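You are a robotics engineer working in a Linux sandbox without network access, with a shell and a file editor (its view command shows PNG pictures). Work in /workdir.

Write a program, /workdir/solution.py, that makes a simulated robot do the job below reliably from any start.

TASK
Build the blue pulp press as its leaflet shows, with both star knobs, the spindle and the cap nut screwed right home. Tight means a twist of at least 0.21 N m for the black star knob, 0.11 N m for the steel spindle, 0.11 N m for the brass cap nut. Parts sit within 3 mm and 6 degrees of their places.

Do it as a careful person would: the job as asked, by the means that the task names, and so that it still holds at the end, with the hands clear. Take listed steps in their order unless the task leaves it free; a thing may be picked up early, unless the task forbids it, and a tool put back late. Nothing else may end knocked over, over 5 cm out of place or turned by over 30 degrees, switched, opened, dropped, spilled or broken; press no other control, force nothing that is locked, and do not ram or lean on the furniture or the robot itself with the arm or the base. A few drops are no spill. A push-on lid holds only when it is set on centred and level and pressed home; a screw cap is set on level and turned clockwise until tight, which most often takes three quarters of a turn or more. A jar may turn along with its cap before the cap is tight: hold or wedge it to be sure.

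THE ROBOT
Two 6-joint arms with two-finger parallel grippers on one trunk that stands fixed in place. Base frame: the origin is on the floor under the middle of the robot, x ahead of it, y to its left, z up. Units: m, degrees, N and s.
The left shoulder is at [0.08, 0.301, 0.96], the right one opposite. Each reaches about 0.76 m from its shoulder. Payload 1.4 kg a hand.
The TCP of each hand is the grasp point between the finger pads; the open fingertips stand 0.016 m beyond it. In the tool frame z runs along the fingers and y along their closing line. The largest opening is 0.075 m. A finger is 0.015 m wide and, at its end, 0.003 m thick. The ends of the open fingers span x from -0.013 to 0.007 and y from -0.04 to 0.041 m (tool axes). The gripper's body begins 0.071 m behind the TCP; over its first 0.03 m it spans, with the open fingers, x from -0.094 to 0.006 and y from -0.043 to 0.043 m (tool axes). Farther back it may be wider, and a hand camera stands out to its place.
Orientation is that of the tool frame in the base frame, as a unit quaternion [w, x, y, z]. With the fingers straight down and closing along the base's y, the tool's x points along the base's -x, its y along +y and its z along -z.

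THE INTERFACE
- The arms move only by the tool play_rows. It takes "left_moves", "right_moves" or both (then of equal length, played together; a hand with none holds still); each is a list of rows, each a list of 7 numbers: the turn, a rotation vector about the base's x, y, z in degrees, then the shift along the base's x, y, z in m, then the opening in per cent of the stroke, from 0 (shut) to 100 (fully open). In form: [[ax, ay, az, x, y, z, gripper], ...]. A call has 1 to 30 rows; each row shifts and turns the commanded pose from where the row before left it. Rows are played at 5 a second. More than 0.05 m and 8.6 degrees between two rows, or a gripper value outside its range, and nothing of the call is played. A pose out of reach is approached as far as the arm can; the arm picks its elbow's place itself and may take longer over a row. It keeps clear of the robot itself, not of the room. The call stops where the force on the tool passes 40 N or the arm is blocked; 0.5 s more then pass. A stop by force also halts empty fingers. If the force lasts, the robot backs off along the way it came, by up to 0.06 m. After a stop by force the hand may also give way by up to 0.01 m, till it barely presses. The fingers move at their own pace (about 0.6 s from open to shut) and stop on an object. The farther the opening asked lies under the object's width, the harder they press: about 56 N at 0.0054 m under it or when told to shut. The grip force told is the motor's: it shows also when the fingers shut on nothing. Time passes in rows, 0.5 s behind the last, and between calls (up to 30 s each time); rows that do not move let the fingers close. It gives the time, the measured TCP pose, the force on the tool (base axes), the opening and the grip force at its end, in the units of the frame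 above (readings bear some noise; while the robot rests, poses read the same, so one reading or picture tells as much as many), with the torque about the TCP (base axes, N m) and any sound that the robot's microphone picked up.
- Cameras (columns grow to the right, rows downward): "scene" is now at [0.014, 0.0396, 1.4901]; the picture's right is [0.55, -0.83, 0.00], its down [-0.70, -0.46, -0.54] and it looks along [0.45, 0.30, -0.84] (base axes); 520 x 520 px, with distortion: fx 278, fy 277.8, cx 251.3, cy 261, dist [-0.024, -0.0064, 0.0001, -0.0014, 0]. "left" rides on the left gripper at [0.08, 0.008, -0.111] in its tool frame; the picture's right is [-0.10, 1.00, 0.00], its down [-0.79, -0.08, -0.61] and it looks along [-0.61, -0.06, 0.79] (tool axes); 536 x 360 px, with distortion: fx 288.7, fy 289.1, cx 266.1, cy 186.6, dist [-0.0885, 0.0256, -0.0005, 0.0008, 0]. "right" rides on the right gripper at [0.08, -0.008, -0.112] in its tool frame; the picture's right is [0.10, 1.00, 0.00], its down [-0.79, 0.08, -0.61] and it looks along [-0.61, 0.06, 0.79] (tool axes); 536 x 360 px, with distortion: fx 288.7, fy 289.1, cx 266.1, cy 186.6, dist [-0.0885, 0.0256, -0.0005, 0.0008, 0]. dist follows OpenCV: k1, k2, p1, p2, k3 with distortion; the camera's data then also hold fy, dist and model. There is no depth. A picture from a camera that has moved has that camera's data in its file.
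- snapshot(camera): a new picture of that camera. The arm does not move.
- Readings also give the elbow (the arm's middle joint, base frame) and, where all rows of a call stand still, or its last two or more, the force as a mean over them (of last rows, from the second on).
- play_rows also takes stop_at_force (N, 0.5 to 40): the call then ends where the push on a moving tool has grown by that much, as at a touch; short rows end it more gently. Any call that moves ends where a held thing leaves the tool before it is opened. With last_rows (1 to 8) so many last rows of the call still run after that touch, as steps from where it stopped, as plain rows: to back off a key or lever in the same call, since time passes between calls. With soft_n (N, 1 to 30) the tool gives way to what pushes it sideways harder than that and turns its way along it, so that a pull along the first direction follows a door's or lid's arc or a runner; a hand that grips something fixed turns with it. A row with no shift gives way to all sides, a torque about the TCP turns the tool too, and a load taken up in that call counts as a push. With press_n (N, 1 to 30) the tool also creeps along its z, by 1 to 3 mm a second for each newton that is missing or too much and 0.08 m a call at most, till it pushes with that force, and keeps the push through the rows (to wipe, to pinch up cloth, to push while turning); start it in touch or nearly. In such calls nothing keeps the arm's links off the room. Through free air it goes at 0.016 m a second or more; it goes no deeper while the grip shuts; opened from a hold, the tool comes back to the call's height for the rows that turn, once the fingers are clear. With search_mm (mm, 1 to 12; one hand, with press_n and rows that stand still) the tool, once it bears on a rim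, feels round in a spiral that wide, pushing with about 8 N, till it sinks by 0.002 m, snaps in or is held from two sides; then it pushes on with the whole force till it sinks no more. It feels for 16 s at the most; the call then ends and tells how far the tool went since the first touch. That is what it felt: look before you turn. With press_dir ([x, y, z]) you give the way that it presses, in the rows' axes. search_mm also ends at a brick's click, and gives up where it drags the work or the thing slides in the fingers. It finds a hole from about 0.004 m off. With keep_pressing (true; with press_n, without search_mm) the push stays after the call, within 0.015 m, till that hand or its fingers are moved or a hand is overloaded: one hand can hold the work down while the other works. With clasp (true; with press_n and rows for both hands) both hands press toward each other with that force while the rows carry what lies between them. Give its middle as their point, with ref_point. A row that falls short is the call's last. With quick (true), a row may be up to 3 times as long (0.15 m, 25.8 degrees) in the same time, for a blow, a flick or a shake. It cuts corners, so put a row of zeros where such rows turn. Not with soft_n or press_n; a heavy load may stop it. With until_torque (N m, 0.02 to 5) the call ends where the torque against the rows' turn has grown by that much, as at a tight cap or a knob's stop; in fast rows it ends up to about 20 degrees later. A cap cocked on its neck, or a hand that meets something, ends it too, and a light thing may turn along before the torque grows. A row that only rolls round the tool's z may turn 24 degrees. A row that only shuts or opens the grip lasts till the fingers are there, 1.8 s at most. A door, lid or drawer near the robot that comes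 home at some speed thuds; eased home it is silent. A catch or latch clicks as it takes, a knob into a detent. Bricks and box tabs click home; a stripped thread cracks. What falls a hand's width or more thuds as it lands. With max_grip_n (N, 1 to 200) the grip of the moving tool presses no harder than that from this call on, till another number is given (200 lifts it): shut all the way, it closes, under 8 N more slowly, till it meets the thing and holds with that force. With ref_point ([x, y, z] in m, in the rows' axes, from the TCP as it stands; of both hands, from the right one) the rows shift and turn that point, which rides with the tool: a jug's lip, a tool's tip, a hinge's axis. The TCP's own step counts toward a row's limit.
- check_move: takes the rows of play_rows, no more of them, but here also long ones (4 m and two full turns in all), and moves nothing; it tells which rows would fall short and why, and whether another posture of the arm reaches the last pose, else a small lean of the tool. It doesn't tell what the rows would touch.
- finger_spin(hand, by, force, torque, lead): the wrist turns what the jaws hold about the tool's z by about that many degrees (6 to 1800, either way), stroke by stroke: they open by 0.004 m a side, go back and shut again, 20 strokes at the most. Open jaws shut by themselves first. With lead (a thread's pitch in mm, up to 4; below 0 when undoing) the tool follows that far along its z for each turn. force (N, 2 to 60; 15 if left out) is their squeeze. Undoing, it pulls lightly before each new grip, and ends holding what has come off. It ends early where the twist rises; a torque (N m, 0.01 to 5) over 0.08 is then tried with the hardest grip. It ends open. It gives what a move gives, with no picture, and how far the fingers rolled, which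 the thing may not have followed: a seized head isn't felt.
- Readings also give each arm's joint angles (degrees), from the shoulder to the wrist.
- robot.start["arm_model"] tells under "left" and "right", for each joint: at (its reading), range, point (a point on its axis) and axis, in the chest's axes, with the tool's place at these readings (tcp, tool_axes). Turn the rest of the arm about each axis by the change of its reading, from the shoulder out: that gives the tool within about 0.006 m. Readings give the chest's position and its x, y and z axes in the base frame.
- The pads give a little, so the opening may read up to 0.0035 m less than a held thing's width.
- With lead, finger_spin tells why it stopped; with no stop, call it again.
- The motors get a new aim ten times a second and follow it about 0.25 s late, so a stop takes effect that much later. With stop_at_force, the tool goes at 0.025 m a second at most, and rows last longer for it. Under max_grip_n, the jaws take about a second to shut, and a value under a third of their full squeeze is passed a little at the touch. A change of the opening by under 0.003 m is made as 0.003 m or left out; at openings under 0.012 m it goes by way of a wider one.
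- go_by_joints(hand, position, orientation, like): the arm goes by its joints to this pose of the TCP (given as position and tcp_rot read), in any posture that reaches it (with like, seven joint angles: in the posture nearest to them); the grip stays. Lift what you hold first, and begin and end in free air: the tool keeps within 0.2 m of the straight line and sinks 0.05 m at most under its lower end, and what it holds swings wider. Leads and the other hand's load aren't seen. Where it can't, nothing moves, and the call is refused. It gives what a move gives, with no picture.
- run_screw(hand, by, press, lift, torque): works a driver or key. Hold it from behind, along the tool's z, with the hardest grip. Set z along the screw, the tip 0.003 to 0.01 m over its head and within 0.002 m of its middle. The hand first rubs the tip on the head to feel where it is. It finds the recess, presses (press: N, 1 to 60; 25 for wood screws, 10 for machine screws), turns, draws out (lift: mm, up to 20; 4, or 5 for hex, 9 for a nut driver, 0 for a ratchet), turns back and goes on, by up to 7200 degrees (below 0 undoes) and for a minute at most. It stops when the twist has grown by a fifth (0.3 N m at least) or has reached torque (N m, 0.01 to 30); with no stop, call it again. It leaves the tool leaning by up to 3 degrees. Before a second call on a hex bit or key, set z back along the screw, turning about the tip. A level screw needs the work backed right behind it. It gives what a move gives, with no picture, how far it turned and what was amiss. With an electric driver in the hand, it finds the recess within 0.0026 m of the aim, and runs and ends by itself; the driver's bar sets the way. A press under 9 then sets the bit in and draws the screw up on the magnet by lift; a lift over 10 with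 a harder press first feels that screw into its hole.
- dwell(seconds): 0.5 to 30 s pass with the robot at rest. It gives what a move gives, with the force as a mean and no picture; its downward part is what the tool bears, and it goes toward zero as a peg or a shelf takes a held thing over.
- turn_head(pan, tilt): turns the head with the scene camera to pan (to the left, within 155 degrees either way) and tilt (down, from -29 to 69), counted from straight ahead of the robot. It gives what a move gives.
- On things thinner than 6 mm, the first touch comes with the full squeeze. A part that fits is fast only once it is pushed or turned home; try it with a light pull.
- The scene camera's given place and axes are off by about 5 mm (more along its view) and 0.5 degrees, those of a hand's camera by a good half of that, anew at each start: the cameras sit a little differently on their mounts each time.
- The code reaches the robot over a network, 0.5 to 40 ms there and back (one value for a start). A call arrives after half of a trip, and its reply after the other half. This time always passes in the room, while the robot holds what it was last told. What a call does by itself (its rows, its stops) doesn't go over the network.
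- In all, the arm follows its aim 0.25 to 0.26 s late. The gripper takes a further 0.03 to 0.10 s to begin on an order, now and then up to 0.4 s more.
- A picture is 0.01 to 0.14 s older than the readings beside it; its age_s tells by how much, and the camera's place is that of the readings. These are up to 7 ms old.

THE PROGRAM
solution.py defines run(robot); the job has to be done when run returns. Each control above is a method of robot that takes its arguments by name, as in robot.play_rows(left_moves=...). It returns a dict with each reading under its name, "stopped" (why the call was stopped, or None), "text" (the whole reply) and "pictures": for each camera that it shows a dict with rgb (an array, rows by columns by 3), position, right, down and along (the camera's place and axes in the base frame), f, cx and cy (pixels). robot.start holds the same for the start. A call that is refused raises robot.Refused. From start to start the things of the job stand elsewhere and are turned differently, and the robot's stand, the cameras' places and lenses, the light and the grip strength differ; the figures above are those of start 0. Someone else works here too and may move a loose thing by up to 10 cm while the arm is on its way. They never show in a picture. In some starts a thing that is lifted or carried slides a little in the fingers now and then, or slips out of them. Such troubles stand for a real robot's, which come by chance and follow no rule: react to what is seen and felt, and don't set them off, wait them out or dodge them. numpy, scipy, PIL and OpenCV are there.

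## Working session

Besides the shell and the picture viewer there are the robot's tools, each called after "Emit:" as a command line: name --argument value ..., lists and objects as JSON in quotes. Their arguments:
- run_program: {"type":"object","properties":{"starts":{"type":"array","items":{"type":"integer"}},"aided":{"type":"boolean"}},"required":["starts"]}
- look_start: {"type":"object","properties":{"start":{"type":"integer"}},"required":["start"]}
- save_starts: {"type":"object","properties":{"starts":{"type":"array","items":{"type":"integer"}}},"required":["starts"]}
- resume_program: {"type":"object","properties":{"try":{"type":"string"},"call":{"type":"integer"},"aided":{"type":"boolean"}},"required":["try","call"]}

Start 0 reads:
t: 0.0
left_position: [0.2395, 0.312, 1.0231]
left_tcp_rot: [0.001, 0.012, 1.0, -0.003]
left_ft_force: [-0.4, 0.1, 0.3]
left_moment: [-0.04, -0.01, -0.02]
left_grip_width: 0.075
left_gripper_force: 0.0
left_joint angles: [-3.0, -9.8, 0.0, 103.7, 86.1, 89.7, -4.4]
left_elbow: [0.0349, 0.2991, 1.2199]
right_position: [0.2651, 0.044, 0.9703]
right_tcp_rot: [-0.004, -0.01, 1.0, 0.002]
right_ft_force: [-0.2, -0.6, -0.8]
right_moment: [0.0, 0.02, 0.02]
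right_grip_width: 0.075
right_gripper_force: 0.1
right_joint angles: [54.0, 36.3, 0.0, 59.0, 84.8, 89.4, 52.8]
right_elbow: [0.1639, -0.158, 1.1728]
chest position: [0.0002, -0.0, 0.9601]
chest axes: [[1.0, -0.0002, 0.0], [0.0002, 1.0, 0.0], [0.0, 0.0, 1.0]]
head pan, tilt: [33.4, 57.0]
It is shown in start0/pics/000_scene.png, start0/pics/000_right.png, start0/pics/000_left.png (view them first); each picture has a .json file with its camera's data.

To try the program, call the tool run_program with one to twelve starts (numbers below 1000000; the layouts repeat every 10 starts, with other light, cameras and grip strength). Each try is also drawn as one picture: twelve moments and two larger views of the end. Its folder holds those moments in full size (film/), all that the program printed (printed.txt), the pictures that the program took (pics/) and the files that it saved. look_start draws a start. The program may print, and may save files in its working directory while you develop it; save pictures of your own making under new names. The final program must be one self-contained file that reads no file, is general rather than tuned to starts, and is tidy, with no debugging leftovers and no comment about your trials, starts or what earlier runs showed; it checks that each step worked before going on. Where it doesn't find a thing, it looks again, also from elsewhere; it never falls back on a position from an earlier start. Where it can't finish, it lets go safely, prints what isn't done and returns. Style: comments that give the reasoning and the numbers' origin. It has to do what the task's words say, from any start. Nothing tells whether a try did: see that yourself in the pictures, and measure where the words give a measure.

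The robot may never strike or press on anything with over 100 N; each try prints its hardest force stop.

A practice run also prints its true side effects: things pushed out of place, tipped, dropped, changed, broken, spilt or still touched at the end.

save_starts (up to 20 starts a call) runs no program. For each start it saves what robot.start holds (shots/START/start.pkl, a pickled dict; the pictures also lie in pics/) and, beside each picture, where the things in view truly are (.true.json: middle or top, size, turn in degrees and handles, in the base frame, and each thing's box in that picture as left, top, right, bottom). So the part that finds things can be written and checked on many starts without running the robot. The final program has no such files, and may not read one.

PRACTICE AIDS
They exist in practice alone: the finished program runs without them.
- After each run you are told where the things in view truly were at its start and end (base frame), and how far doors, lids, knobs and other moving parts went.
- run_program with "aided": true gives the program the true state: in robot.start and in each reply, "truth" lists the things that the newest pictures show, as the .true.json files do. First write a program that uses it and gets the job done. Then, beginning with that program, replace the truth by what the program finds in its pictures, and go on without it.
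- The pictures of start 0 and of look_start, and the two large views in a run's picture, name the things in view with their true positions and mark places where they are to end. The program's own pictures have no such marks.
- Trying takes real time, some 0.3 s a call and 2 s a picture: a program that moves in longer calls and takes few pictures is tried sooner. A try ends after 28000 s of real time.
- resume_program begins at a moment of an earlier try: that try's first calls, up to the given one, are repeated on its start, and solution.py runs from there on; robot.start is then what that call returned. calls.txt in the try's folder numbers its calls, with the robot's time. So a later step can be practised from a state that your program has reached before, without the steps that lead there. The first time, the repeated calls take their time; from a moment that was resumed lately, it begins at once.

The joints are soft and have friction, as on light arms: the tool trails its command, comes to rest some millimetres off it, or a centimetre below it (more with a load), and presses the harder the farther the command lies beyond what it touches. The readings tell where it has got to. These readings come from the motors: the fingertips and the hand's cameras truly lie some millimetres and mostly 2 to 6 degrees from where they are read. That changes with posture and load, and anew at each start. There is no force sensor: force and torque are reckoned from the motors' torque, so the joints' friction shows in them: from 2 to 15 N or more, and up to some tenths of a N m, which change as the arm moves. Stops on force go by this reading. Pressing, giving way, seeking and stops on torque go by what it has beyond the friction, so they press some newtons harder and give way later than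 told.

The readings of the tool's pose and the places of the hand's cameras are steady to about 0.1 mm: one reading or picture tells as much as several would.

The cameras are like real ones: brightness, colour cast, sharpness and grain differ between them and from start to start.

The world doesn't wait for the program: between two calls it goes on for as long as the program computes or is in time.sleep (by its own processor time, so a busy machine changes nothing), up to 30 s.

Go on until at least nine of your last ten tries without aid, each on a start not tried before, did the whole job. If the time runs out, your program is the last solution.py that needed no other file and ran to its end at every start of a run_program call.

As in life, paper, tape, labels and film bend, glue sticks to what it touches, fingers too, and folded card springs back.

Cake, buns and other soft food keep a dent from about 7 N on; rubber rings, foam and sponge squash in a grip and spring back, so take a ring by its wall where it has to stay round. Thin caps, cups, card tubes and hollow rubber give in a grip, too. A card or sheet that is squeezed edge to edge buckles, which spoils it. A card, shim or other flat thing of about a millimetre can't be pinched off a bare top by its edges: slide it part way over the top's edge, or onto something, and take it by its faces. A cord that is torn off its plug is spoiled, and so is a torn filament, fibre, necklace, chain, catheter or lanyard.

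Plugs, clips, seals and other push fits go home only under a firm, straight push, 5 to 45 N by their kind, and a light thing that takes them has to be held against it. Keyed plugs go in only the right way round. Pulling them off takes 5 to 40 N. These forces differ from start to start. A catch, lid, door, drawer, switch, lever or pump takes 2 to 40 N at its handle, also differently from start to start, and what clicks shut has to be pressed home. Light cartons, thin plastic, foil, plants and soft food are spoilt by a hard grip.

```bash
cd /workdir; ls -laR . | head -50; cat start0/pics/*.json; nproc; python3 -c "import cv2, scipy, numpy; print(cv2.__version__, scipy.__version__, numpy.__version__)"; pip list 2>/dev/null
```

```text
.:
total 16
drwxr-xr-x  4 agent agent 4096 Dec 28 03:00 .
drwxr-xr-x 22 root  root  4096 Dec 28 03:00 ..
drwxr-xr-x  2 agent agent 4096 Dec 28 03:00 pics
drwxr-xr-x  3 agent agent 4096 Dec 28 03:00 start0

./pics:
total 8
drwxr-xr-x 2 agent agent 4096 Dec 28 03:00 .
drwxr-xr-x 4 agent agent 4096 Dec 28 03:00 ..

./start0:
total 12
drwxr-xr-x 3 agent agent 4096 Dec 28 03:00 .
drwxr-xr-x 4 agent agent 4096 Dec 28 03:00 ..
drwxr-xr-x 2 agent agent 4096 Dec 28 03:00 pics

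./start0/pics:
total 936
drwxr-xr-x 2 agent agent   4096 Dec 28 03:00 .
drwxr-xr-x 3 agent agent   4096 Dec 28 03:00 ..
-rw-r--r-- 1 agent agent    278 Jan  1  1970 000_left.json
-rw-r--r-- 1 agent agent 256530 Jan  1  1970 000_left.png
-rw-r--r-- 1 agent agent    277 Jan  1  1970 000_right.json
-rw-r--r-- 1 agent agent 275323 Jan  1  1970 000_right.png
-rw-r--r-- 1 agent agent    276 Jan  1  1970 000_scene.json
-rw-r--r-- 1 agent agent 397771 Jan  1  1970 000_scene.png
{"position": [0.1595, 0.322, 1.1344], "right": [0.1222, 0.9925, -0.0038], "down": [0.7835, -0.0941, 0.6143], "along": [0.6094, -0.0781, -0.7891], "f": 288.7, "cx": 266.1, "cy": 186.6, "fy": 289.1, "dist": [-0.0885, 0.0256, -0.0005, 0.0008, 0], "model": "radial", "age_s": 0.074}{"position": [0.1866, 0.0341, 1.0816], "right": [-0.1173, 0.9931, 0.0076], "down": [0.7907, 0.0887, 0.6057], "along": [0.6009, 0.0771, -0.7956], "f": 288.7, "cx": 266.1, "cy": 186.6, "fy": 289.1, "dist": [-0.0885, 0.0256, -0.0005, 0.0008, 0], "model": "radial", "age_s": 0.077}{"position": [0.014, 0.0396, 1.4901], "right": [0.5508, -0.8347, 0.0], "down": [-0.7002, -0.4621, -0.5442], "along": [0.4542, 0.2997, -0.8389], "f": 278.0, "cx": 251.3, "cy": 261.0, "fy": 277.8, "dist": [-0.024, -0.0064, 0.0001, -0.0014, 0], "model": "radial", "age_s": 0.085}2
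4.12.0 1.16.1 2.3.5
```

View /workdir/start0/pics/000_scene.png

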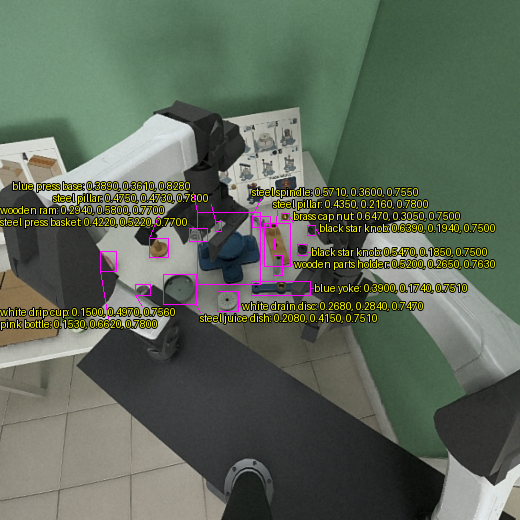

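View /workdir/start0/pics/000_right.png

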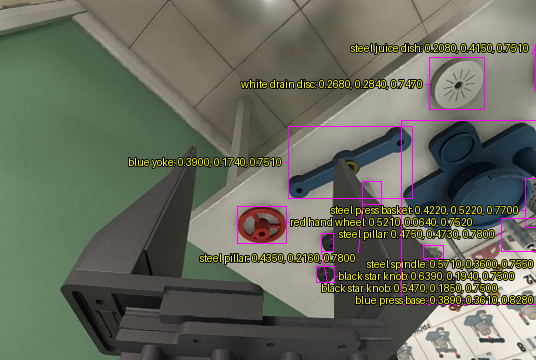

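View /workdir/start0/pics/000_left.png

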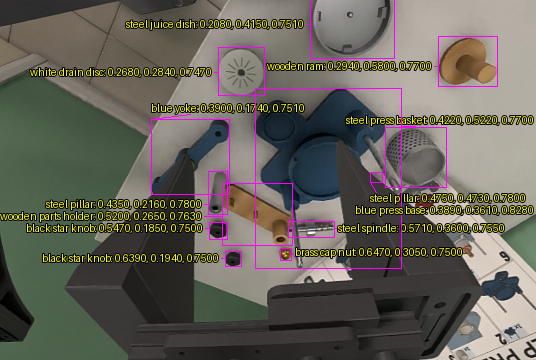

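Emit:
save_starts --starts '[0,1,2,3,4,5,6,7,8,9,10,11,12,13,14,15,16,17,18,19]'

```text
shots/0: start.pkl, pics/000_scene.true.json, pics/000_right.true.json, pics/000_left.true.json
shots/1: start.pkl, pics/000_scene.true.json, pics/000_right.true.json, pics/000_left.true.json
shots/2: start.pkl, pics/000_scene.true.json, pics/000_right.true.json, pics/000_left.true.json
shots/3: start.pkl, pics/000_scene.true.json, pics/000_right.true.json, pics/000_left.true.json
shots/4: start.pkl, pics/000_scene.true.json, pics/000_right.true.json, pics/000_left.true.json
shots/5: start.pkl, pics/000_scene.true.json, pics/000_right.true.json, pics/000_left.true.json
shots/6: start.pkl, pics/000_scene.true.json, pics/000_right.true.json, pics/000_left.true.json
shots/7: start.pkl, pics/000_scene.true.json, pics/000_right.true.json, pics/000_left.true.json
shots/8: start.pkl, pics/000_scene.true.json, pics/000_right.true.json, pics/000_left.true.json
shots/9: start.pkl, pics/000_scene.true.json, pics/000_right.true.json, pics/000_left.true.json
shots/10: start.pkl, pics/000_scene.true.json, pics/000_right.true.json, pics/000_left.true.json
shots/11: start.pkl, pics/000_scene.true.json, pics/000_right.true.json, pics/000_left.true.json
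shots/12: start.pkl, pics/000_scene.true.json, pics/000_right.true.json, pics/000_left.true.json
shots/13: start.pkl, pics/000_scene.true.json, pics/000_right.true.json, pics/000_left.true.json
shots/14: start.pkl, pics/000_scene.true.json, pics/000_right.true.json, pics/000_left.true.json
shots/15: start.pkl, pics/000_scene.true.json, pics/000_right.true.json, pics/000_left.true.json
shots/16: start.pkl, pics/000_scene.true.json, pics/000_right.true.json, pics/000_left.true.json
shots/17: start.pkl, pics/000_scene.true.json, pics/000_right.true.json, pics/000_left.true.json
shots/18: start.pkl, pics/000_scene.true.json, pics/000_right.true.json, pics/000_left.true.json
shots/19: start.pkl, pics/000_scene.true.json, pics/000_right.true.json, pics/000_left.true.json
```

Emit:
look_start --start 1

```text
t: 0.0
left_position: [0.271, 0.0407, 0.9708]
left_tcp_rot: [0.007, 0.009, 1.0, -0.001]
left_ft_force: [-0.9, -0.6, 0.3]
left_moment: [-0.01, 0.0, -0.01]
left_grip_width: 0.0749
left_gripper_force: 0.0
left_joint angles: [45.8, 19.8, 0.0, 83.2, 76.3, 90.5, 44.8]
left_elbow: [0.1358, 0.2219, 1.208]
right_position: [0.3119, -0.2422, 0.9689]
right_tcp_rot: [0.002, -0.004, 1.0, 0.006]
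right_ft_force: [0.2, -0.2, -0.8]
right_moment: [0.04, -0.01, -0.06]
right_grip_width: 0.0749
right_gripper_force: 0.0
right_joint angles: [10.8, 6.1, 0.0, 100.6, 73.0, 89.4, 10.3]
right_elbow: [0.107, -0.291, 1.2221]
chest position: [-0.0, -0.0, 0.96]
chest axes: [[1.0, 0.0, 0.0], [0.0, 1.0, 0.0], [0.0, 0.0, 1.0]]
head pan, tilt: [-16.1, 58.4]
pictures: runs/002_start1/pics/000_scene.png, runs/002_start1/pics/000_right.png, runs/002_start1/pics/000_left.png
```

```bash
cd /workdir; cat shots/0/pics/000_scene.true.json; echo; python3 -c "
import pickle
s=pickle.load(open('shots/0/start.pkl','rb'))
for k,v in s.items():
    if k=='pictures':
        for c,p in v.items(): print(c,{a:(b if a!='rgb' else b.shape) for a,b in p.items()})
    else: print(k,repr(v))
"; ls shots/0/pics
```

```text
{"time_s": 0.0, "things": [{"name": "white drip cup", "centre": [0.15, 0.497, 0.756], "size": [0.046, 0.046, 0.032], "yaw": 153.0, "tilt": 0, "foot_top_z": [0.74, 0.772], "box": [135, 284, 150, 295]}, {"name": "steel juice dish", "centre": [0.208, 0.415, 0.751], "size": [0.092, 0.12, 0.022], "yaw": -49.0, "tilt": 0, "foot_top_z": [0.74, 0.762], "box": [163, 274, 196, 304]}, {"name": "white drain disc", "centre": [0.268, 0.284, 0.747], "size": [0.058, 0.058, 0.014], "yaw": -45.0, "tilt": 0, "foot_top_z": [0.74, 0.754], "box": [217, 291, 238, 311]}, {"name": "steel press basket", "centre": [0.422, 0.522, 0.77], "size": [0.068, 0.068, 0.06], "yaw": -129.0, "tilt": 0, "foot_top_z": [0.74, 0.8], "box": [189, 228, 207, 241]}, {"name": "wooden ram", "centre": [0.294, 0.58, 0.77], "size": [0.06, 0.06, 0.06], "yaw": 126.0, "tilt": 0, "foot_top_z": [0.74, 0.8], "box": [149, 238, 168, 257]}, {"name": "steel pillar", "centre": [0.435, 0.216, 0.78], "size": [0.02, 0.02, 0.08], "yaw": 61.0, "tilt":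 0, "foot_top_z": [0.74, 0.82], "box": [273, 255, 282, 275]}, {"name": "steel pillar", "centre": [0.475, 0.473, 0.78], "size": [0.02, 0.02, 0.08], "yaw": -34.0, "tilt": 0, "foot_top_z": [0.74, 0.82], "box": [215, 221, 221, 231]}, {"name": "blue yoke", "centre": [0.39, 0.174, 0.751], "size": [0.18, 0.036, 0.022], "yaw": 125.0, "tilt": 0, "foot_top_z": [0.74, 0.762], "box": [251, 281, 310, 295]}, {"name": "red hand wheel", "centre": [0.521, 0.064, 0.752], "size": [0.08, 0.08, 0.024], "yaw": -29.0, "tilt": 0, "foot_top_z": [0.74, 0.764]}, {"name": "black star knob", "centre": [0.639, 0.194, 0.75], "size": [0.033, 0.033, 0.021], "yaw": 64.0, "tilt": 0, "foot_top_z": [0.74, 0.761], "box": [307, 225, 315, 235]}, {"name": "black star knob", "centre": [0.547, 0.185, 0.75], "size": [0.033, 0.033, 0.021], "yaw": -79.0, "tilt": 0, "foot_top_z": [0.74, 0.761], "box": [297, 244, 307, 255]}, {"name": "steel spindle", "centre": [0.571, 0.36, 0.755], "size": [0.029, 0.029, 0.086], "yaw": 88.0, "tilt": 90, "foot_top_z": [0.74, 0.769], "box": [252, 216, 270, 227]}, {"name": "brass cap nut", "centre": [0.647, 0.305, 0.75], "size": [0.025, 0.025, 0.02], "yaw": 17.0, "tilt": 0, "foot_top_z": [0.74, 0.759], "box": [281, 213, 289, 220]}, {"name": "blue press base", "centre": [0.389, 0.361, 0.828], "size": [0.196, 0.167, 0.176], "yaw": -45.0, "tilt": 0, "foot_top_z": [0.74, 0.916], "box": [197, 212, 260, 284]}, {"name": "wooden parts holder", "centre": [0.52, 0.265, 0.763], "size": [0.052, 0.15, 0.047], "yaw": -45.0, "tilt": 0, "foot_top_z": [0.74, 0.787], "box": [264, 223, 290, 266]}, {"name": "pink bottle", "centre": [0.153, 0.662, 0.78], "size": [0.04, 0.04, 0.08], "yaw": -30.0, "tilt": 0, "foot_top_z": [0.74, 0.82], "box": [100, 251, 116, 271]}]}
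stopped None
text 't: 0.0\nleft_position: [0.2395, 0.312, 1.0231]\nleft_tcp_rot: [0.001, 0.012, 1.0, -0.003]\nleft_ft_force: [-0.4, 0.1, 0.3]\nleft_moment: [-0.04, -0.01, -0.02]\nleft_grip_width: 0.075\nleft_gripper_force: 0.0\nleft_joint angles: [-3.0, -9.8, 0.0, 103.7, 86.1, 89.7, -4.4]\nleft_elbow: [0.0349, 0.2991, 1.2199]\nright_position: [0.2651, 0.044, 0.9703]\nright_tcp_rot: [-0.004, -0.01, 1.0, 0.002]\nright_ft_force: [-0.2, -0.6, -0.8]\nright_moment: [0.0, 0.02, 0.02]\nright_grip_width: 0.075\nright_gripper_force: 0.1\nright_joint angles: [54.0, 36.3, 0.0, 59.0, 84.8, 89.4, 52.8]\nright_elbow: [0.1639, -0.158, 1.1728]\nchest position: [0.0002, -0.0, 0.9601]\nchest axes: [[1.0, -0.0002, 0.0], [0.0002, 1.0, 0.0], [0.0, 0.0, 1.0]]\nhead pan, tilt: [33.4, 57.0]'
t 0.0
left_position [0.2395, 0.312, 1.0231]
left_tcp_rot [0.001, 0.012, 1.0, -0.003]
left_ft_force [-0.4, 0.1, 0.3]
left_moment [-0.04, -0.01, -0.02]
left_grip_width 0.075
left_gripper_force 0.0
left_joint angles [-3.0, -9.8, 0.0, 103.7, 86.1, 89.7, -4.4]
left_elbow [0.0349, 0.2991, 1.2199]
right_position [0.2651, 0.044, 0.9703]
right_tcp_rot [-0.004, -0.01, 1.0, 0.002]
right_ft_force [-0.2, -0.6, -0.8]
right_moment [0.0, 0.02, 0.02]
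right_grip_width 0.075
right_gripper_force 0.1
right_joint angles [54.0, 36.3, 0.0, 59.0, 84.8, 89.4, 52.8]
right_elbow [0.1639, -0.158, 1.1728]
chest position [0.0002, -0.0, 0.9601]
chest axes [[1.0, -0.0002, 0.0], [0.0002, 1.0, 0.0], [0.0, 0.0, 1.0]]
head pan, tilt [33.4, 57.0]
scene {'position': array([0.014 , 0.0396, 1.4901]), 'right': array([ 0.5508, -0.8347,  0.    ]), 'down': array([-0.7002, -0.4621, -0.5442]), 'along': array([ 0.4542,  0.2997, -0.8389]), 'f': 278.0, 'cx': 251.3, 'cy': 261.0, 'fy': 277.8, 'dist': array([-0.024 , -0.0064,  0.0001, -0.0014,  0.    ]), 'model': 'radial', 'age_s': 0.085, 'rgb': (520, 520, 3)}
right {'position': array([0.1866, 0.0341, 1.0816]), 'right': array([-0.1173,  0.9931,  0.0076]), 'down': array([0.7907, 0.0887, 0.6057]), 'along': array([ 0.6009,  0.0771, -0.7956]), 'f': 288.7, 'cx': 266.1, 'cy': 186.6, 'fy': 289.1, 'dist': array([-0.0885,  0.0256, -0.0005,  0.0008,  0.    ]), 'model': 'radial', 'age_s': 0.077, 'rgb': (360, 536, 3)}
left {'position': array([0.1595, 0.322 , 1.1344]), 'right': array([ 0.1222,  0.9925, -0.0038]), 'down': array([ 0.7835, -0.0941,  0.6143]), 'along': array([ 0.6094, -0.0781, -0.7891]), 'f': 288.7, 'cx': 266.1, 'cy': 186.6, 'fy': 289.1, 'dist': array([-0.0885,  0.0256, -0.0005,  0.0008,  0.    ]), 'model': 'radial', 'age_s': 0.074, 'rgb': (360, 536, 3)}
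arm_model {'left': {'at': [-3.04, -9.84, 0.0, 103.69, 86.07, 89.68, -4.39], 'range': [[-148.0, 173.0], [-88.0, 118.0], [0.0, 0.0], [2.0, 175.0], [-88.0, 88.0], [2.0, 178.0], [-118.0, 118.0]], 'point': [[0.06, 0.3, -0.0409], [0.08, 0.301, 0.0], [0.08, 0.301, 0.0], [0.0349, 0.2986, 0.2601], [0.283, 0.3118, 0.3035], [0.3226, 0.3139, 0.2296], [0.2832, 0.3116, 0.1942]], 'axis': [[0.0, 0.0, -1.0], [-0.053, 0.9986, 0.0], [0.0, 0.0, 0.0], [-0.053, 0.9986, 0.0], [-0.053, 0.9986, 0.0], [0.9986, 0.053, 0.0014], [-0.0017, 0.0056, 1.0]], 'slides': [False, False, False, False, False, False, False], 'tcp': [0.2394, 0.3119, 0.0632], 'tool_axes': [[-0.9997, 0.0236, -0.0019], [0.0236, 0.9997, -0.0055], [0.0017, -0.0056, -1.0]]}, 'right': {'at': [53.97, 36.26, 0.0, 58.98, 84.82, 89.41, 52.76], 'range': [[-148.0, 173.0], [-88.0, 118.0], [0.0, 0.0], [2.0, 175.0], [-88.0, 88.0], [2.0, 178.0], [-118.0, 118.0]], 'point': [[0.06, -0.3, -0.0409], [0.0717, -0.2838, 0.0], [0.0717, -0.2838, 0.0], [0.1636, -0.1575, 0.2129], [0.3103, 0.0442, 0.2503], [0.3335, 0.0761, 0.1762], [0.31, 0.0443, 0.141]], 'axis': [[0.0, 0.0, 1.0], [-0.8087, 0.5882, 0.0], [0.0, 0.0, 0.0], [-0.8087, 0.5882, 0.0], [-0.8087, 0.5882, 0.0], [-0.5882, -0.8087, 0.0009], [-0.0089, 0.0053, -0.9999]], 'slides': [False, False, False, False, False, False, False], 'tcp': [0.2648, 0.0441, 0.0104], 'tool_axes': [[-0.9997, -0.0212, 0.0087], [-0.0211, 0.9998, 0.0055], [-0.0089, 0.0053, -0.9999]]}}
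000_left.json
000_left.png
000_left.true.json
000_right.json
000_right.png
000_right.true.json
000_scene.json
000_scene.png
000_scene.true.json
```

View /workdir/runs/002_start1/pics/000_scene.png

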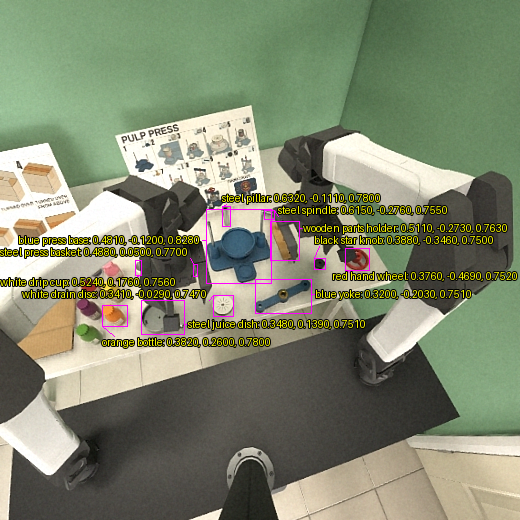

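```bash
cd /workdir; cat > lay.py <<'E'
import json,glob,numpy as np
for s in range(20):
    th={}
    for c in ['scene','left','right']:
        for t in json.load(open(f'shots/{s}/pics/000_{c}.true.json'))['things']:
            th[(t['name'],tuple(t['centre']))]=t
    b=[t for t in th.values() if t['name']=='blue press base'][0]
    print('== start',s,'base',b['centre'],b['yaw'],b['size'])
    if s>=10: continue
    a=np.radians(b['yaw']);R=np.array([[np.cos(a),np.sin(a)],[-np.sin(a),np.cos(a)]])
    for k,t in sorted(th.items()):
        d=R@(np.array(t['centre'][:2])-b['centre'][:2])
        print('  %-22s'%t['name'],t['centre'],'rel',np.round(d,3),'yaw',t['yaw'],'relyaw',(t['yaw']-b['yaw']+180)%360-180,t['tilt'],t['size'],t['foot_top_z'])
E
python3 lay.py
python3 -c "
from PIL import Image
W=Image.new('RGB',(520*4,520*3))
for s in range(12):
    W.paste(Image.open(f'shots/{s}/pics/000_scene.png'),(520*(s%4),520*(s//4)))
W.save('pics/all.png')"
```

```text
== start 0 base [0.389, 0.361, 0.828] -45.0 [0.196, 0.167, 0.176]
  black star knob        [0.547, 0.185, 0.75] rel [ 0.236 -0.013] yaw -79.0 relyaw -34.0 0 [0.033, 0.033, 0.021] [0.74, 0.761]
  black star knob        [0.639, 0.194, 0.75] rel [0.295 0.059] yaw 64.0 relyaw 109.0 0 [0.033, 0.033, 0.021] [0.74, 0.761]
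  blue press base        [0.389, 0.361, 0.828] rel [0. 0.] yaw -45.0 relyaw 0.0 0 [0.196, 0.167, 0.176] [0.74, 0.916]
  blue yoke              [0.39, 0.174, 0.751] rel [ 0.133 -0.132] yaw 125.0 relyaw 170.0 0 [0.18, 0.036, 0.022] [0.74, 0.762]
  brass cap nut          [0.647, 0.305, 0.75] rel [0.222 0.143] yaw 17.0 relyaw 62.0 0 [0.025, 0.025, 0.02] [0.74, 0.759]
  pink bottle            [0.153, 0.662, 0.78] rel [-0.38   0.046] yaw -30.0 relyaw 15.0 0 [0.04, 0.04, 0.08] [0.74, 0.82]
  red hand wheel         [0.521, 0.064, 0.752] rel [ 0.303 -0.117] yaw -29.0 relyaw 16.0 0 [0.08, 0.08, 0.024] [0.74, 0.764]
  steel juice dish       [0.208, 0.415, 0.751] rel [-0.166 -0.09 ] yaw -49.0 relyaw -4.0 0 [0.092, 0.12, 0.022] [0.74, 0.762]
  steel pillar           [0.435, 0.216, 0.78] rel [ 0.135 -0.07 ] yaw 61.0 relyaw 106.0 0 [0.02, 0.02, 0.08] [0.74, 0.82]
  steel pillar           [0.475, 0.473, 0.78] rel [-0.018  0.14 ] yaw -34.0 relyaw 11.0 0 [0.02, 0.02, 0.08] [0.74, 0.82]
  steel press basket     [0.422, 0.522, 0.77] rel [-0.091  0.137] yaw -129.0 relyaw -84.0 0 [0.068, 0.068, 0.06] [0.74, 0.8]
  steel spindle          [0.571, 0.36, 0.755] rel [0.129 0.128] yaw 88.0 relyaw 133.0 90 [0.029, 0.029, 0.086] [0.74, 0.769]
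  white drain disc       [0.268, 0.284, 0.747] rel [-0.031 -0.14 ] yaw -45.0 relyaw 0.0 0 [0.058, 0.058, 0.014] [0.74, 0.754]
  white drip cup         [0.15, 0.497, 0.756] rel [-0.265 -0.073] yaw 153.0 relyaw -162.0 0 [0.046, 0.046, 0.032] [0.74, 0.772]
  wooden parts holder    [0.52, 0.265, 0.763] rel [0.161 0.025] yaw -45.0 relyaw 0.0 0 [0.052, 0.15, 0.047] [0.74, 0.787]
  wooden ram             [0.294, 0.58, 0.77] rel [-0.222  0.088] yaw 126.0 relyaw 171.0 0 [0.06, 0.06, 0.06] [0.74, 0.8]
== start 1 base [0.481, -0.12, 0.828] -90.0 [0.196, 0.167, 0.176]
  black star knob        [0.388, -0.346, 0.75] rel [ 0.226 -0.093] yaw -22.0 relyaw 68.0 0 [0.033, 0.033, 0.021] [0.74, 0.761]
  black star knob        [0.617, -0.459, 0.75] rel [0.339 0.136] yaw -128.0 relyaw -38.0 0 [0.033, 0.033, 0.021] [0.74, 0.761]
  blue press base        [0.481, -0.12, 0.828] rel [0. 0.] yaw -90.0 relyaw 0.0 0 [0.196, 0.167, 0.176] [0.74, 0.916]
  blue yoke              [0.32, -0.203, 0.751] rel [ 0.083 -0.161] yaw 100.0 relyaw -170.0 0 [0.18, 0.036, 0.022] [0.74, 0.762]
  brass cap nut          [0.52, -0.344, 0.75] rel [0.224 0.039] yaw -54.0 relyaw 36.0 0 [0.025, 0.025, 0.02] [0.74, 0.759]
  orange bottle          [0.382, 0.26, 0.78] rel [-0.38  -0.099] yaw -103.0 relyaw -13.0 0 [0.04, 0.04, 0.08] [0.74, 0.82]
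  red hand wheel         [0.376, -0.469, 0.752] rel [ 0.349 -0.105] yaw -169.0 relyaw -79.0 0 [0.08, 0.08, 0.024] [0.74, 0.764]
  steel juice dish       [0.348, 0.139, 0.751] rel [-0.259 -0.133] yaw -38.0 relyaw 52.0 0 [0.092, 0.12, 0.022] [0.74, 0.762]
  steel pillar           [0.632, -0.111, 0.78] rel [-0.009  0.151] yaw 50.0 relyaw 140.0 0 [0.02, 0.02, 0.08] [0.74, 0.82]
  steel pillar           [0.669, -0.431, 0.78] rel [0.311 0.188] yaw -2.0 relyaw 88.0 0 [0.02, 0.02, 0.08] [0.74, 0.82]
  steel press basket     [0.488, 0.05, 0.77] rel [-0.17   0.007] yaw -118.0 relyaw -28.0 0 [0.068, 0.068, 0.06] [0.74, 0.8]
  steel spindle          [0.615, -0.276, 0.755] rel [0.156 0.134] yaw 53.0 relyaw 143.0 90 [0.029, 0.029, 0.086] [0.74, 0.769]
  white drain disc       [0.341, -0.029, 0.747] rel [-0.091 -0.14 ] yaw -80.0 relyaw 10.0 0 [0.058, 0.058, 0.014] [0.74, 0.754]
  white drip cup         [0.524, 0.176, 0.756] rel [-0.296  0.043] yaw -126.0 relyaw -36.0 0 [0.046, 0.046, 0.032] [0.74, 0.772]
  wooden parts holder    [0.511, -0.273, 0.763] rel [0.153 0.03 ] yaw -91.0 relyaw -1.0 0 [0.052, 0.15, 0.047] [0.74, 0.787]
  wooden ram             [0.61, 0.119, 0.77] rel [-0.239  0.129] yaw 91.0 relyaw -179.0 0 [0.06, 0.06, 0.06] [0.74, 0.8]Traceback (most recent call last):
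  File "/workdir/lay.py", line 7, in <module>
    b=[t for t in th.values() if t['name']=='blue press base'][0]
      ~~~~~~~~~~~~~~~~~~~~~~~~~~~~~~~~~~~~~~~~~~~~~~~~~~~~~~~~^^^
IndexError: list index out of range
```

View /workdir/pics/all.png

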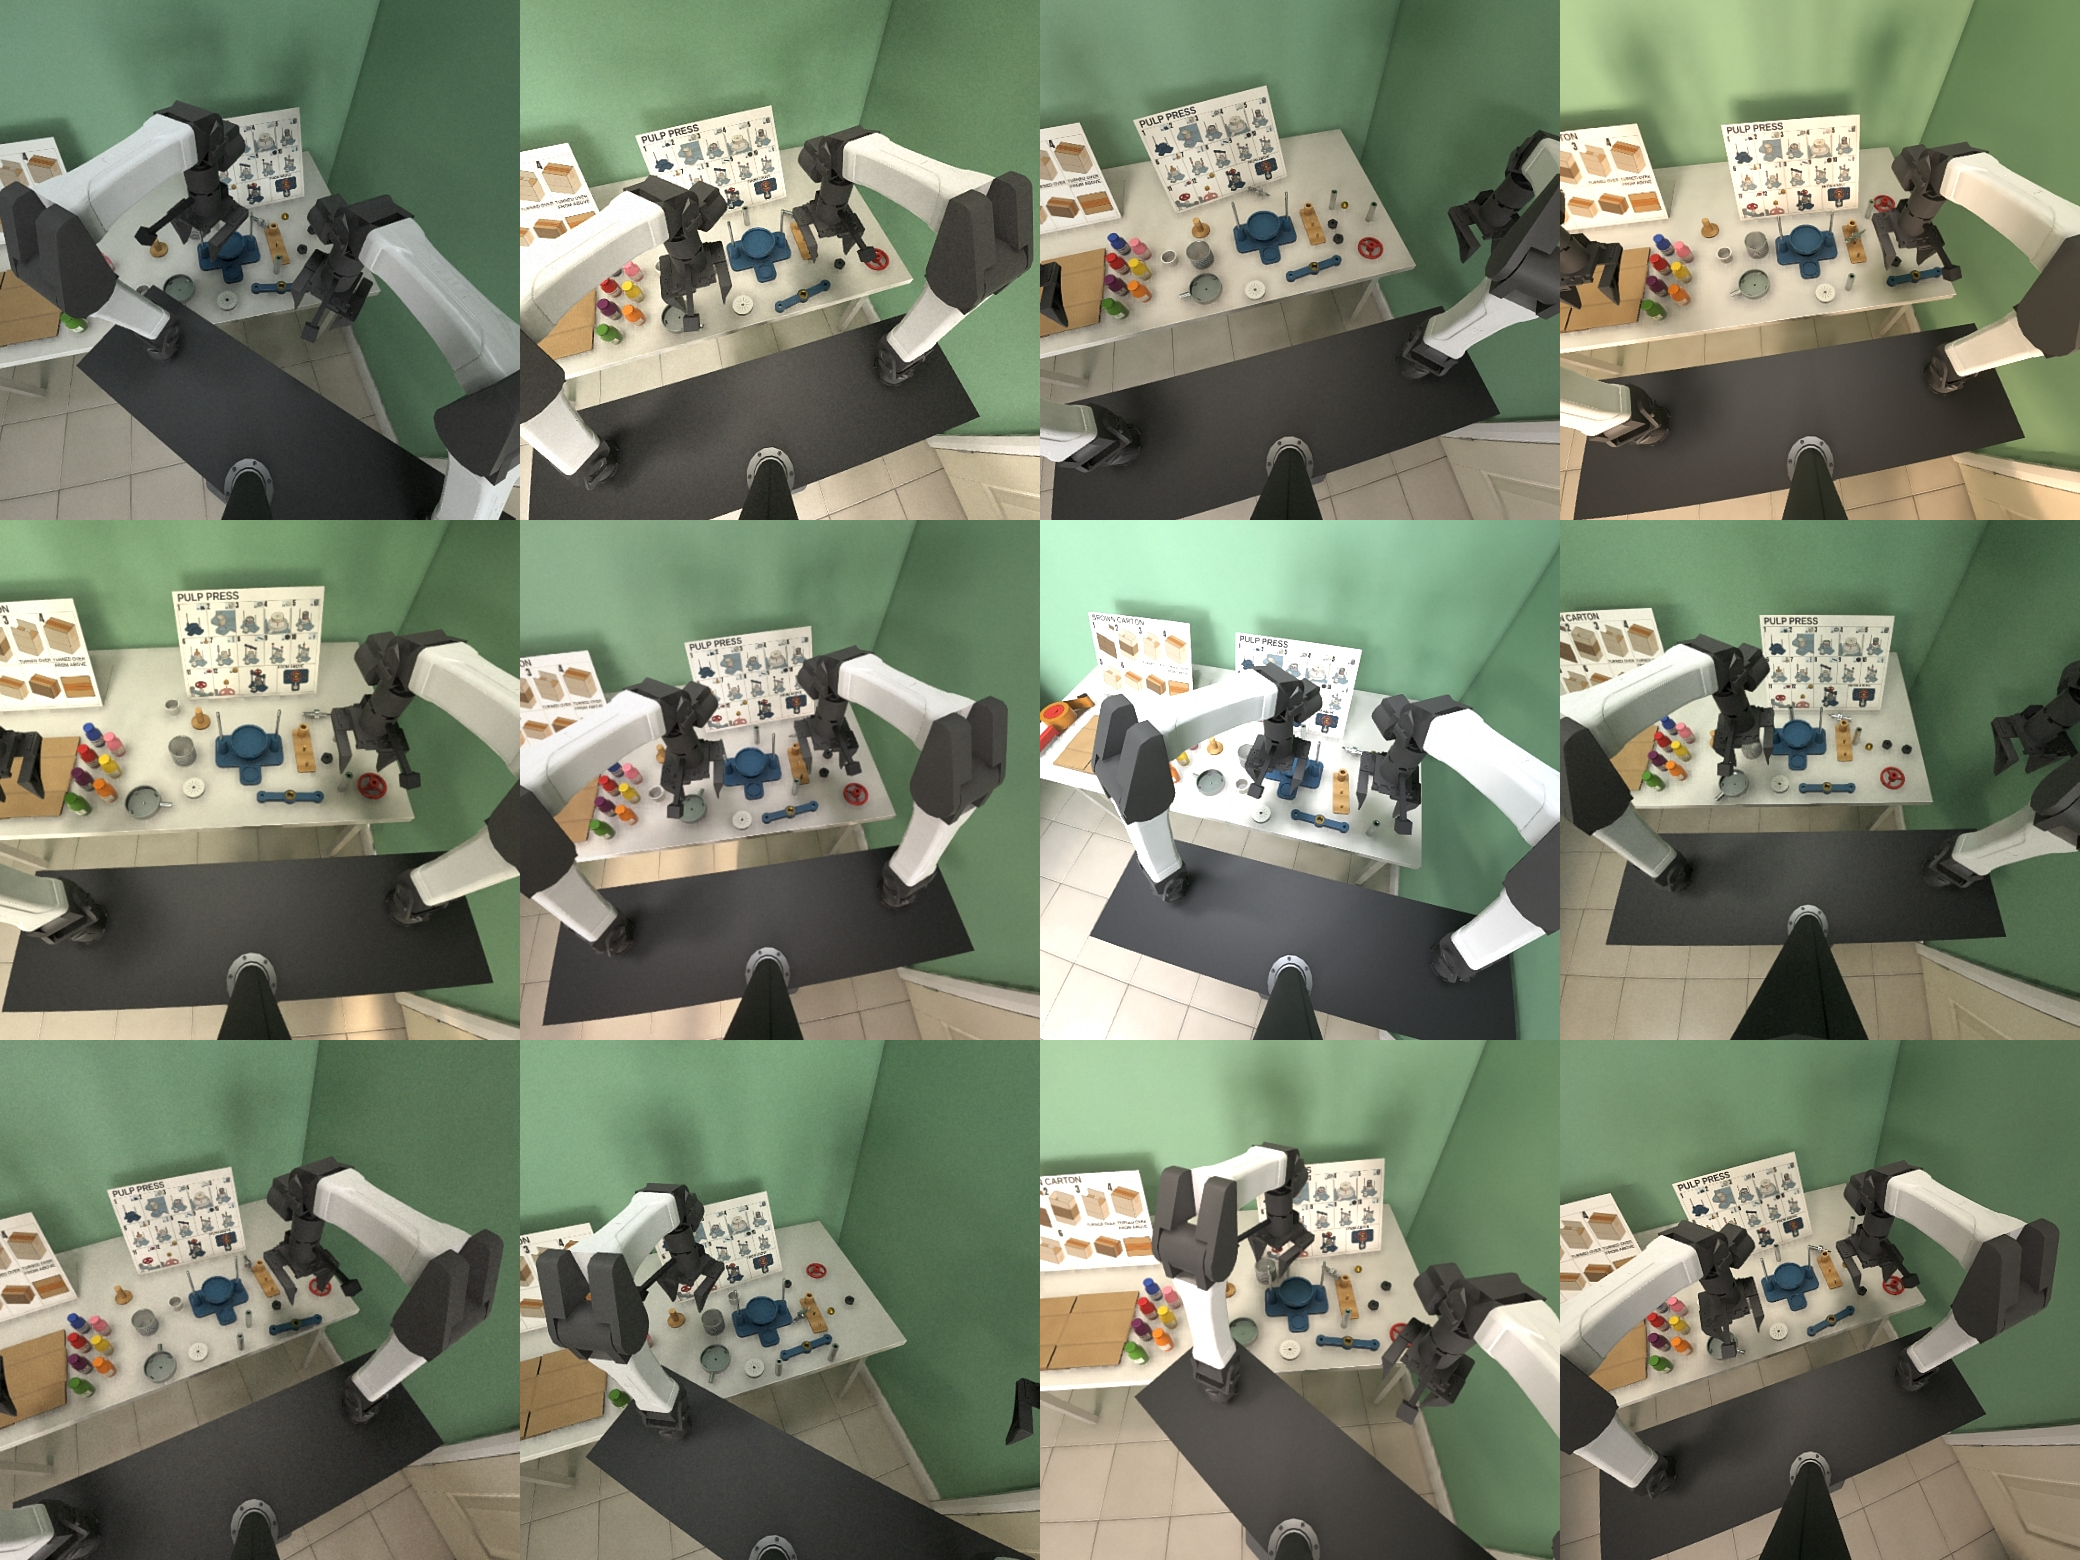

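```bash
cd /workdir; cat > lay.py <<'E'
import json,glob,numpy as np
for s in range(20):
    th={}
    for c in ['scene','left','right']:
        for t in json.load(open(f'shots/{s}/pics/000_{c}.true.json'))['things']:
            th[(t['name'],tuple(t['centre']))]=t
    bs=[t for t in th.values() if 'press base' in t['name']]
    if not bs:
        print(s,[t['name'] for t in th.values()]); continue
    b=bs[0]
    print('== start',s,b['name'],b['centre'],b['yaw'],b['size'])
    if s>=10 or s<2: continue
    a=np.radians(b['yaw']);R=np.array([[np.cos(a),np.sin(a)],[-np.sin(a),np.cos(a)]])
    for k,t in sorted(th.items()):
        if 'bottle' in t['name'] and s>2: continue
        d=R@(np.array(t['centre'][:2])-b['centre'][:2])
        print('  %-20s'%t['name'],t['centre'],'rel',np.round(d,3),'ry',(t['yaw']-b['yaw']+180)%360-180,t['tilt'],t['size'] if s<3 else '')
E
python3 lay.py
```

```text
== start 0 blue press base [0.389, 0.361, 0.828] -45.0 [0.196, 0.167, 0.176]
== start 1 blue press base [0.481, -0.12, 0.828] -90.0 [0.196, 0.167, 0.176]
2 ['white drip cup', 'steel juice dish', 'white drain disc', 'steel press basket', 'wooden ram', 'steel pillar', 'steel pillar', 'blue yoke', 'red hand wheel', 'black star knob', 'black star knob', 'steel spindle', 'brass cap nut', 'green bottle', 'orange bottle', 'purple bottle']
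3 ['white drip cup', 'steel juice dish', 'white drain disc', 'steel press basket', 'wooden ram', 'steel pillar', 'steel pillar', 'blue yoke', 'red hand wheel', 'black star knob', 'black star knob', 'steel spindle', 'brass cap nut', 'green bottle', 'orange bottle', 'purple bottle']
4 ['white drip cup', 'steel juice dish', 'white drain disc', 'steel press basket', 'wooden ram', 'steel pillar', 'steel pillar', 'blue yoke', 'red hand wheel', 'black star knob', 'steel spindle', 'brass cap nut', 'green bottle', 'orange bottle', 'purple bottle', 'brown carton right bottom flap']
== start 5 blue press base [0.481, -0.02, 0.828] -90.0 [0.196, 0.167, 0.176]
  black star knob      [0.458, -0.258, 0.75] rel [ 0.238 -0.023] ry 93.0 0 
  black star knob      [0.53, -0.29, 0.75] rel [0.27  0.049] ry 120.0 0 
  blue press base      [0.481, -0.02, 0.828] rel [0. 0.] ry 0.0 0 
  blue yoke            [0.335, -0.122, 0.751] rel [ 0.102 -0.146] ry 7.0 0 
  brass cap nut        [0.538, -0.375, 0.75] rel [0.355 0.057] ry 127.0 0 
  red hand wheel       [0.369, -0.343, 0.752] rel [ 0.323 -0.112] ry 29.0 0 
  steel juice dish     [0.402, 0.171, 0.751] rel [-0.191 -0.079] ry 152.0 0 
  steel pillar         [0.402, -0.148, 0.78] rel [ 0.128 -0.079] ry 47.0 0 
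  steel pillar         [0.627, -0.054, 0.78] rel [0.034 0.146] ry -5.0 0 
  steel press basket   [0.582, 0.152, 0.77] rel [-0.172  0.101] ry 87.0 0 
  steel spindle        [0.63, -0.213, 0.755] rel [0.193 0.149] ry 5.0 90 
  white drain disc     [0.33, 0.027, 0.747] rel [-0.047 -0.151] ry 1.0 0 
  white drip cup       [0.451, 0.283, 0.756] rel [-0.303 -0.03 ] ry 94.0 0 
  wooden parts holder  [0.505, -0.18, 0.763] rel [0.16  0.024] ry 0.0 0 
  wooden ram           [0.608, 0.273, 0.77] rel [-0.293  0.127] ry 46.0 0 
== start 6 blue press base [0.481, 0.13, 0.828] -90.0 [0.196, 0.167, 0.176]
  black star knob      [0.403, -0.233, 0.75] rel [ 0.363 -0.078] ry -134.0 0 
  black star knob      [0.566, -0.134, 0.75] rel [0.264 0.085] ry -30.0 0 
  blue press base      [0.481, 0.13, 0.828] rel [0. 0.] ry 0.0 0 
  blue yoke            [0.346, 0.008, 0.751] rel [ 0.122 -0.135] ry -2.0 0 
  brass cap nut        [0.642, -0.129, 0.75] rel [0.259 0.161] ry -101.0 0 
  red hand wheel       [0.6, -0.221, 0.752] rel [0.351 0.119] ry 10.0 0 
  steel juice dish     [0.397, 0.395, 0.751] rel [-0.265 -0.084] ry -102.0 0 
  steel pillar         [0.346, -0.144, 0.78] rel [ 0.274 -0.135] ry 65.0 0 
  steel pillar         [0.647, 0.128, 0.78] rel [0.002 0.166] ry 10.0 0 
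  steel press basket   [0.511, 0.287, 0.77] rel [-0.157  0.03 ] ry -3.0 0 
  steel spindle        [0.635, -0.06, 0.755] rel [0.19  0.154] ry -98.0 90 
  white drain disc     [0.327, 0.187, 0.747] rel [-0.057 -0.154] ry 1.0 0 
  white drip cup       [0.401, 0.273, 0.756] rel [-0.143 -0.08 ] ry -75.0 0 
  wooden parts holder  [0.463, -0.041, 0.763] rel [ 0.171 -0.018] ry 9.0 0 
  wooden ram           [0.535, 0.427, 0.77] rel [-0.297  0.054] ry -86.0 0 
== start 7 blue press base [0.481, 0.03, 0.828] -90.0 [0.196, 0.167, 0.176]
  black star knob      [0.468, -0.343, 0.75] rel [ 0.373 -0.013] ry -42.0 0 
  black star knob      [0.488, -0.278, 0.75] rel [0.308 0.007] ry 72.0 0 
  blue press base      [0.481, 0.03, 0.828] rel [0. 0.] ry 0.0 0 
  blue yoke            [0.329, -0.063, 0.751] rel [ 0.093 -0.152] ry -1.0 0 
  brass cap nut        [0.485, -0.216, 0.75] rel [0.246 0.004] ry -153.0 0 
  red hand wheel       [0.364, -0.28, 0.752] rel [ 0.31  -0.117] ry -7.0 0 
  steel juice dish     [0.338, 0.242, 0.751] rel [-0.212 -0.143] ry -42.0 0 
  steel pillar         [0.503, -0.17, 0.78] rel [0.2   0.022] ry 129.0 0 
  steel pillar         [0.597, 0.052, 0.78] rel [-0.022  0.116] ry -10.0 0 
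  steel press basket   [0.476, 0.185, 0.77] rel [-0.155 -0.005] ry -77.0 0 
  steel spindle        [0.608, -0.123, 0.755] rel [0.153 0.127] ry -14.0 90 
  white drain disc     [0.345, 0.086, 0.747] rel [-0.056 -0.136] ry -25.0 0 
  white drip cup       [0.656, 0.257, 0.756] rel [-0.227  0.175] ry -140.0 0 
  wooden ram           [0.512, 0.308, 0.77] rel [-0.278  0.031] ry 171.0 0 
8 ['white drip cup', 'steel juice dish', 'white drain disc', 'steel press basket', 'wooden ram', 'steel pillar', 'steel pillar', 'blue yoke', 'red hand wheel', 'black star knob', 'black star knob', 'steel spindle', 'green bottle', 'brown carton back bottom flap', 'purple bottle', 'orange bottle']
== start 9 blue press base [0.46, 0.29, 0.828] -45.0 [0.196, 0.167, 0.176]
  black star knob      [0.658, 0.298, 0.75] rel [0.134 0.146] ry 2.0 0 
  black star knob      [0.688, 0.064, 0.75] rel [0.321 0.001] ry 85.0 0 
  blue press base      [0.46, 0.29, 0.828] rel [0. 0.] ry 0.0 0 
  blue yoke            [0.443, 0.13, 0.751] rel [ 0.101 -0.125] ry 4.0 0 
  brass cap nut        [0.617, 0.109, 0.75] rel [ 0.239 -0.017] ry -34.0 0 
  red hand wheel       [0.783, 0.228, 0.752] rel [0.272 0.185] ry -49.0 0 
  steel juice dish     [0.265, 0.357, 0.751] rel [-0.185 -0.091] ry -22.0 0 
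  steel pillar         [0.328, 0.172, 0.78] rel [-0.01  -0.177] ry 6.0 0 
  steel pillar         [0.444, 0.048, 0.78] rel [ 0.16  -0.182] ry 120.0 0 
  steel press basket   [0.378, 0.435, 0.77] rel [-0.161  0.045] ry 0.0 0 
  steel spindle        [0.551, 0.193, 0.754] rel [ 0.133 -0.004] ry -60.0 90 
  white drain disc     [0.307, 0.243, 0.747] rel [-0.075 -0.141] ry 3.0 0 
  white drip cup       [0.505, 0.437, 0.756] rel [-0.072  0.136] ry -91.0 0 
  wooden ram           [0.34, 0.568, 0.77] rel [-0.281  0.112] ry 9.0 0 
== start 10 blue press base [0.389, 0.361, 0.828] -45.0 [0.196, 0.167, 0.176]
11 ['white drip cup', 'steel juice dish', 'white drain disc', 'steel press basket', 'wooden ram', 'steel pillar', 'steel pillar', 'blue yoke', 'red hand wheel', 'black star knob', 'black star knob', 'steel spindle', 'brass cap nut', 'orange bottle', 'yellow bottle', 'wooden parts holder']
12 ['white drip cup', 'steel juice dish', 'white drain disc', 'steel press basket', 'wooden ram', 'steel pillar', 'steel pillar', 'blue yoke', 'red hand wheel', 'black star knob', 'black star knob', 'steel spindle', 'green bottle', 'orange bottle', 'purple bottle', 'brown carton back bottom flap']
13 ['white drip cup', 'steel juice dish', 'white drain disc', 'steel press basket', 'wooden ram', 'steel pillar', 'steel pillar', 'blue yoke', 'black star knob', 'black star knob', 'steel spindle', 'brass cap nut', 'green bottle', 'orange bottle', 'purple bottle', 'brown carton right bottom flap']
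14 ['white drip cup', 'steel juice dish', 'white drain disc', 'steel press basket', 'wooden ram', 'steel pillar', 'steel pillar', 'blue yoke', 'red hand wheel', 'black star knob', 'black star knob', 'steel spindle', 'brass cap nut', 'green bottle', 'orange bottle', 'purple bottle']
15 ['white drip cup', 'steel juice dish', 'white drain disc', 'steel press basket', 'wooden ram', 'steel pillar', 'steel pillar', 'blue yoke', 'red hand wheel', 'black star knob', 'black star knob', 'steel spindle', 'green bottle', 'orange bottle', 'purple bottle', 'brown carton back bottom flap']
16 ['white drip cup', 'steel juice dish', 'white drain disc', 'steel press basket', 'wooden ram', 'steel pillar', 'steel pillar', 'blue yoke', 'red hand wheel', 'black star knob', 'black star knob', 'steel spindle', 'brass cap nut', 'orange bottle', 'green bottle', 'wooden parts holder']
== start 17 blue press base [0.481, 0.03, 0.828] -90.0 [0.196, 0.167, 0.176]
18 ['white drip cup', 'steel juice dish', 'white drain disc', 'steel press basket', 'wooden ram', 'steel pillar', 'steel pillar', 'blue yoke', 'red hand wheel', 'black star knob', 'black star knob', 'steel spindle', 'brass cap nut', 'green bottle', 'brown carton back bottom flap', 'purple bottle']
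== start 19 blue press base [0.46, 0.29, 0.828] -45.0 [0.196, 0.167, 0.176]
```

```bash
cd /workdir; cat > lay2.py <<'E'
import json,glob,numpy as np,pickle
for s in range(20):
    th={}
    for c in ['scene','left','right']:
        for t in json.load(open(f'shots/{s}/pics/000_{c}.true.json'))['things']:
            th[(t['name'],tuple(t['centre']))]=t
    st=pickle.load(open(f'shots/{s}/start.pkl','rb'))
    print('== start',s,st['head pan, tilt'],st['left_position'],st['right_position'],st['pictures']['scene']['position'])
    if s in (2,3,4,8,12):
      for k,t in sorted(th.items()):
        print('  %-20s'%t['name'],t['centre'],t['yaw'],t['tilt'])
E
python3 lay2.py
```

```text
== start 0 [33.4, 57.0] [0.2395, 0.312, 1.0231] [0.2651, 0.044, 0.9703] [0.014  0.0396 1.4901]
== start 1 [-16.1, 58.4] [0.271, 0.0407, 0.9708] [0.3119, -0.2422, 0.9689] [ 0.0216 -0.0196  1.4885]
== start 2 [-14.4, 59.8] [0.2886, 0.4177, 0.9677] [0.2275, -0.5034, 0.9666] [ 0.0205 -0.017   1.4867]
  black star knob      [0.476, -0.293, 0.75] 96.0 0
  black star knob      [0.537, -0.294, 0.75] -72.0 0
  blue yoke            [0.395, -0.187, 0.751] -83.0 0
  brass cap nut        [0.61, -0.364, 0.75] 51.0 0
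  green bottle         [0.396, 0.374, 0.78] -110.0 0
  orange bottle        [0.432, 0.31, 0.78] -103.0 0
  purple bottle        [0.468, 0.374, 0.78] -96.0 0
  red hand wheel       [0.423, -0.383, 0.752] 37.0 0
  steel juice dish     [0.408, 0.15, 0.751] -176.0 0
  steel pillar         [0.533, -0.422, 0.78] -94.0 0
  steel pillar         [0.614, -0.318, 0.78] -168.0 0
  steel press basket   [0.513, 0.135, 0.77] -82.0 0
  steel spindle        [0.74, -0.087, 0.754] 140.0 90
  white drain disc     [0.369, -0.002, 0.747] 88.0 0
  white drip cup       [0.532, 0.23, 0.756] 104.0 0
  wooden ram           [0.627, 0.131, 0.77] 153.0 0
== start 3 [-8.6, 59.5] [0.2974, 0.3978, 0.9658] [0.2943, -0.263, 0.9682] [ 0.0223 -0.0103  1.4871]
  black star knob      [0.412, -0.342, 0.75] -84.0 0
  black star knob      [0.497, -0.388, 0.75] -163.0 0
  blue yoke            [0.353, -0.386, 0.751] -87.0 0
  brass cap nut        [0.48, -0.458, 0.75] -127.0 0
  green bottle         [0.346, 0.374, 0.78] -110.0 0
  orange bottle        [0.382, 0.31, 0.78] -103.0 0
  purple bottle        [0.418, 0.374, 0.78] -96.0 0
  red hand wheel       [0.661, -0.38, 0.752] -15.0 0
  steel juice dish     [0.394, 0.116, 0.751] -161.0 0
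  steel pillar         [0.349, -0.176, 0.78] -95.0 0
  steel pillar         [0.61, -0.304, 0.78] 170.0 0
  steel press basket   [0.524, 0.086, 0.77] -90.0 0
  steel spindle        [0.522, -0.238, 0.762] 27.0 90
  white drain disc     [0.34, -0.103, 0.747] -6.0 0
  white drip cup       [0.509, 0.188, 0.756] -80.0 0
  wooden ram           [0.626, 0.243, 0.77] -139.0 0
== start 4 [-3.0, 62.0] [0.2838, 0.4308, 0.9656] [0.314, -0.2401, 0.9683] [ 0.0199 -0.0035  1.4841]
  black star knob      [0.467, -0.241, 0.75] -179.0 0
  blue yoke            [0.353, -0.122, 0.751] -93.0 0
  brass cap nut        [0.634, -0.331, 0.75] -14.0 0Traceback (most recent call last):
  File "/workdir/lay2.py", line 11, in <module>
    print('  %-20s'%t['name'],t['centre'],t['yaw'],t['tilt'])
                                          ~^^^^^^^
KeyError: 'yaw'
```

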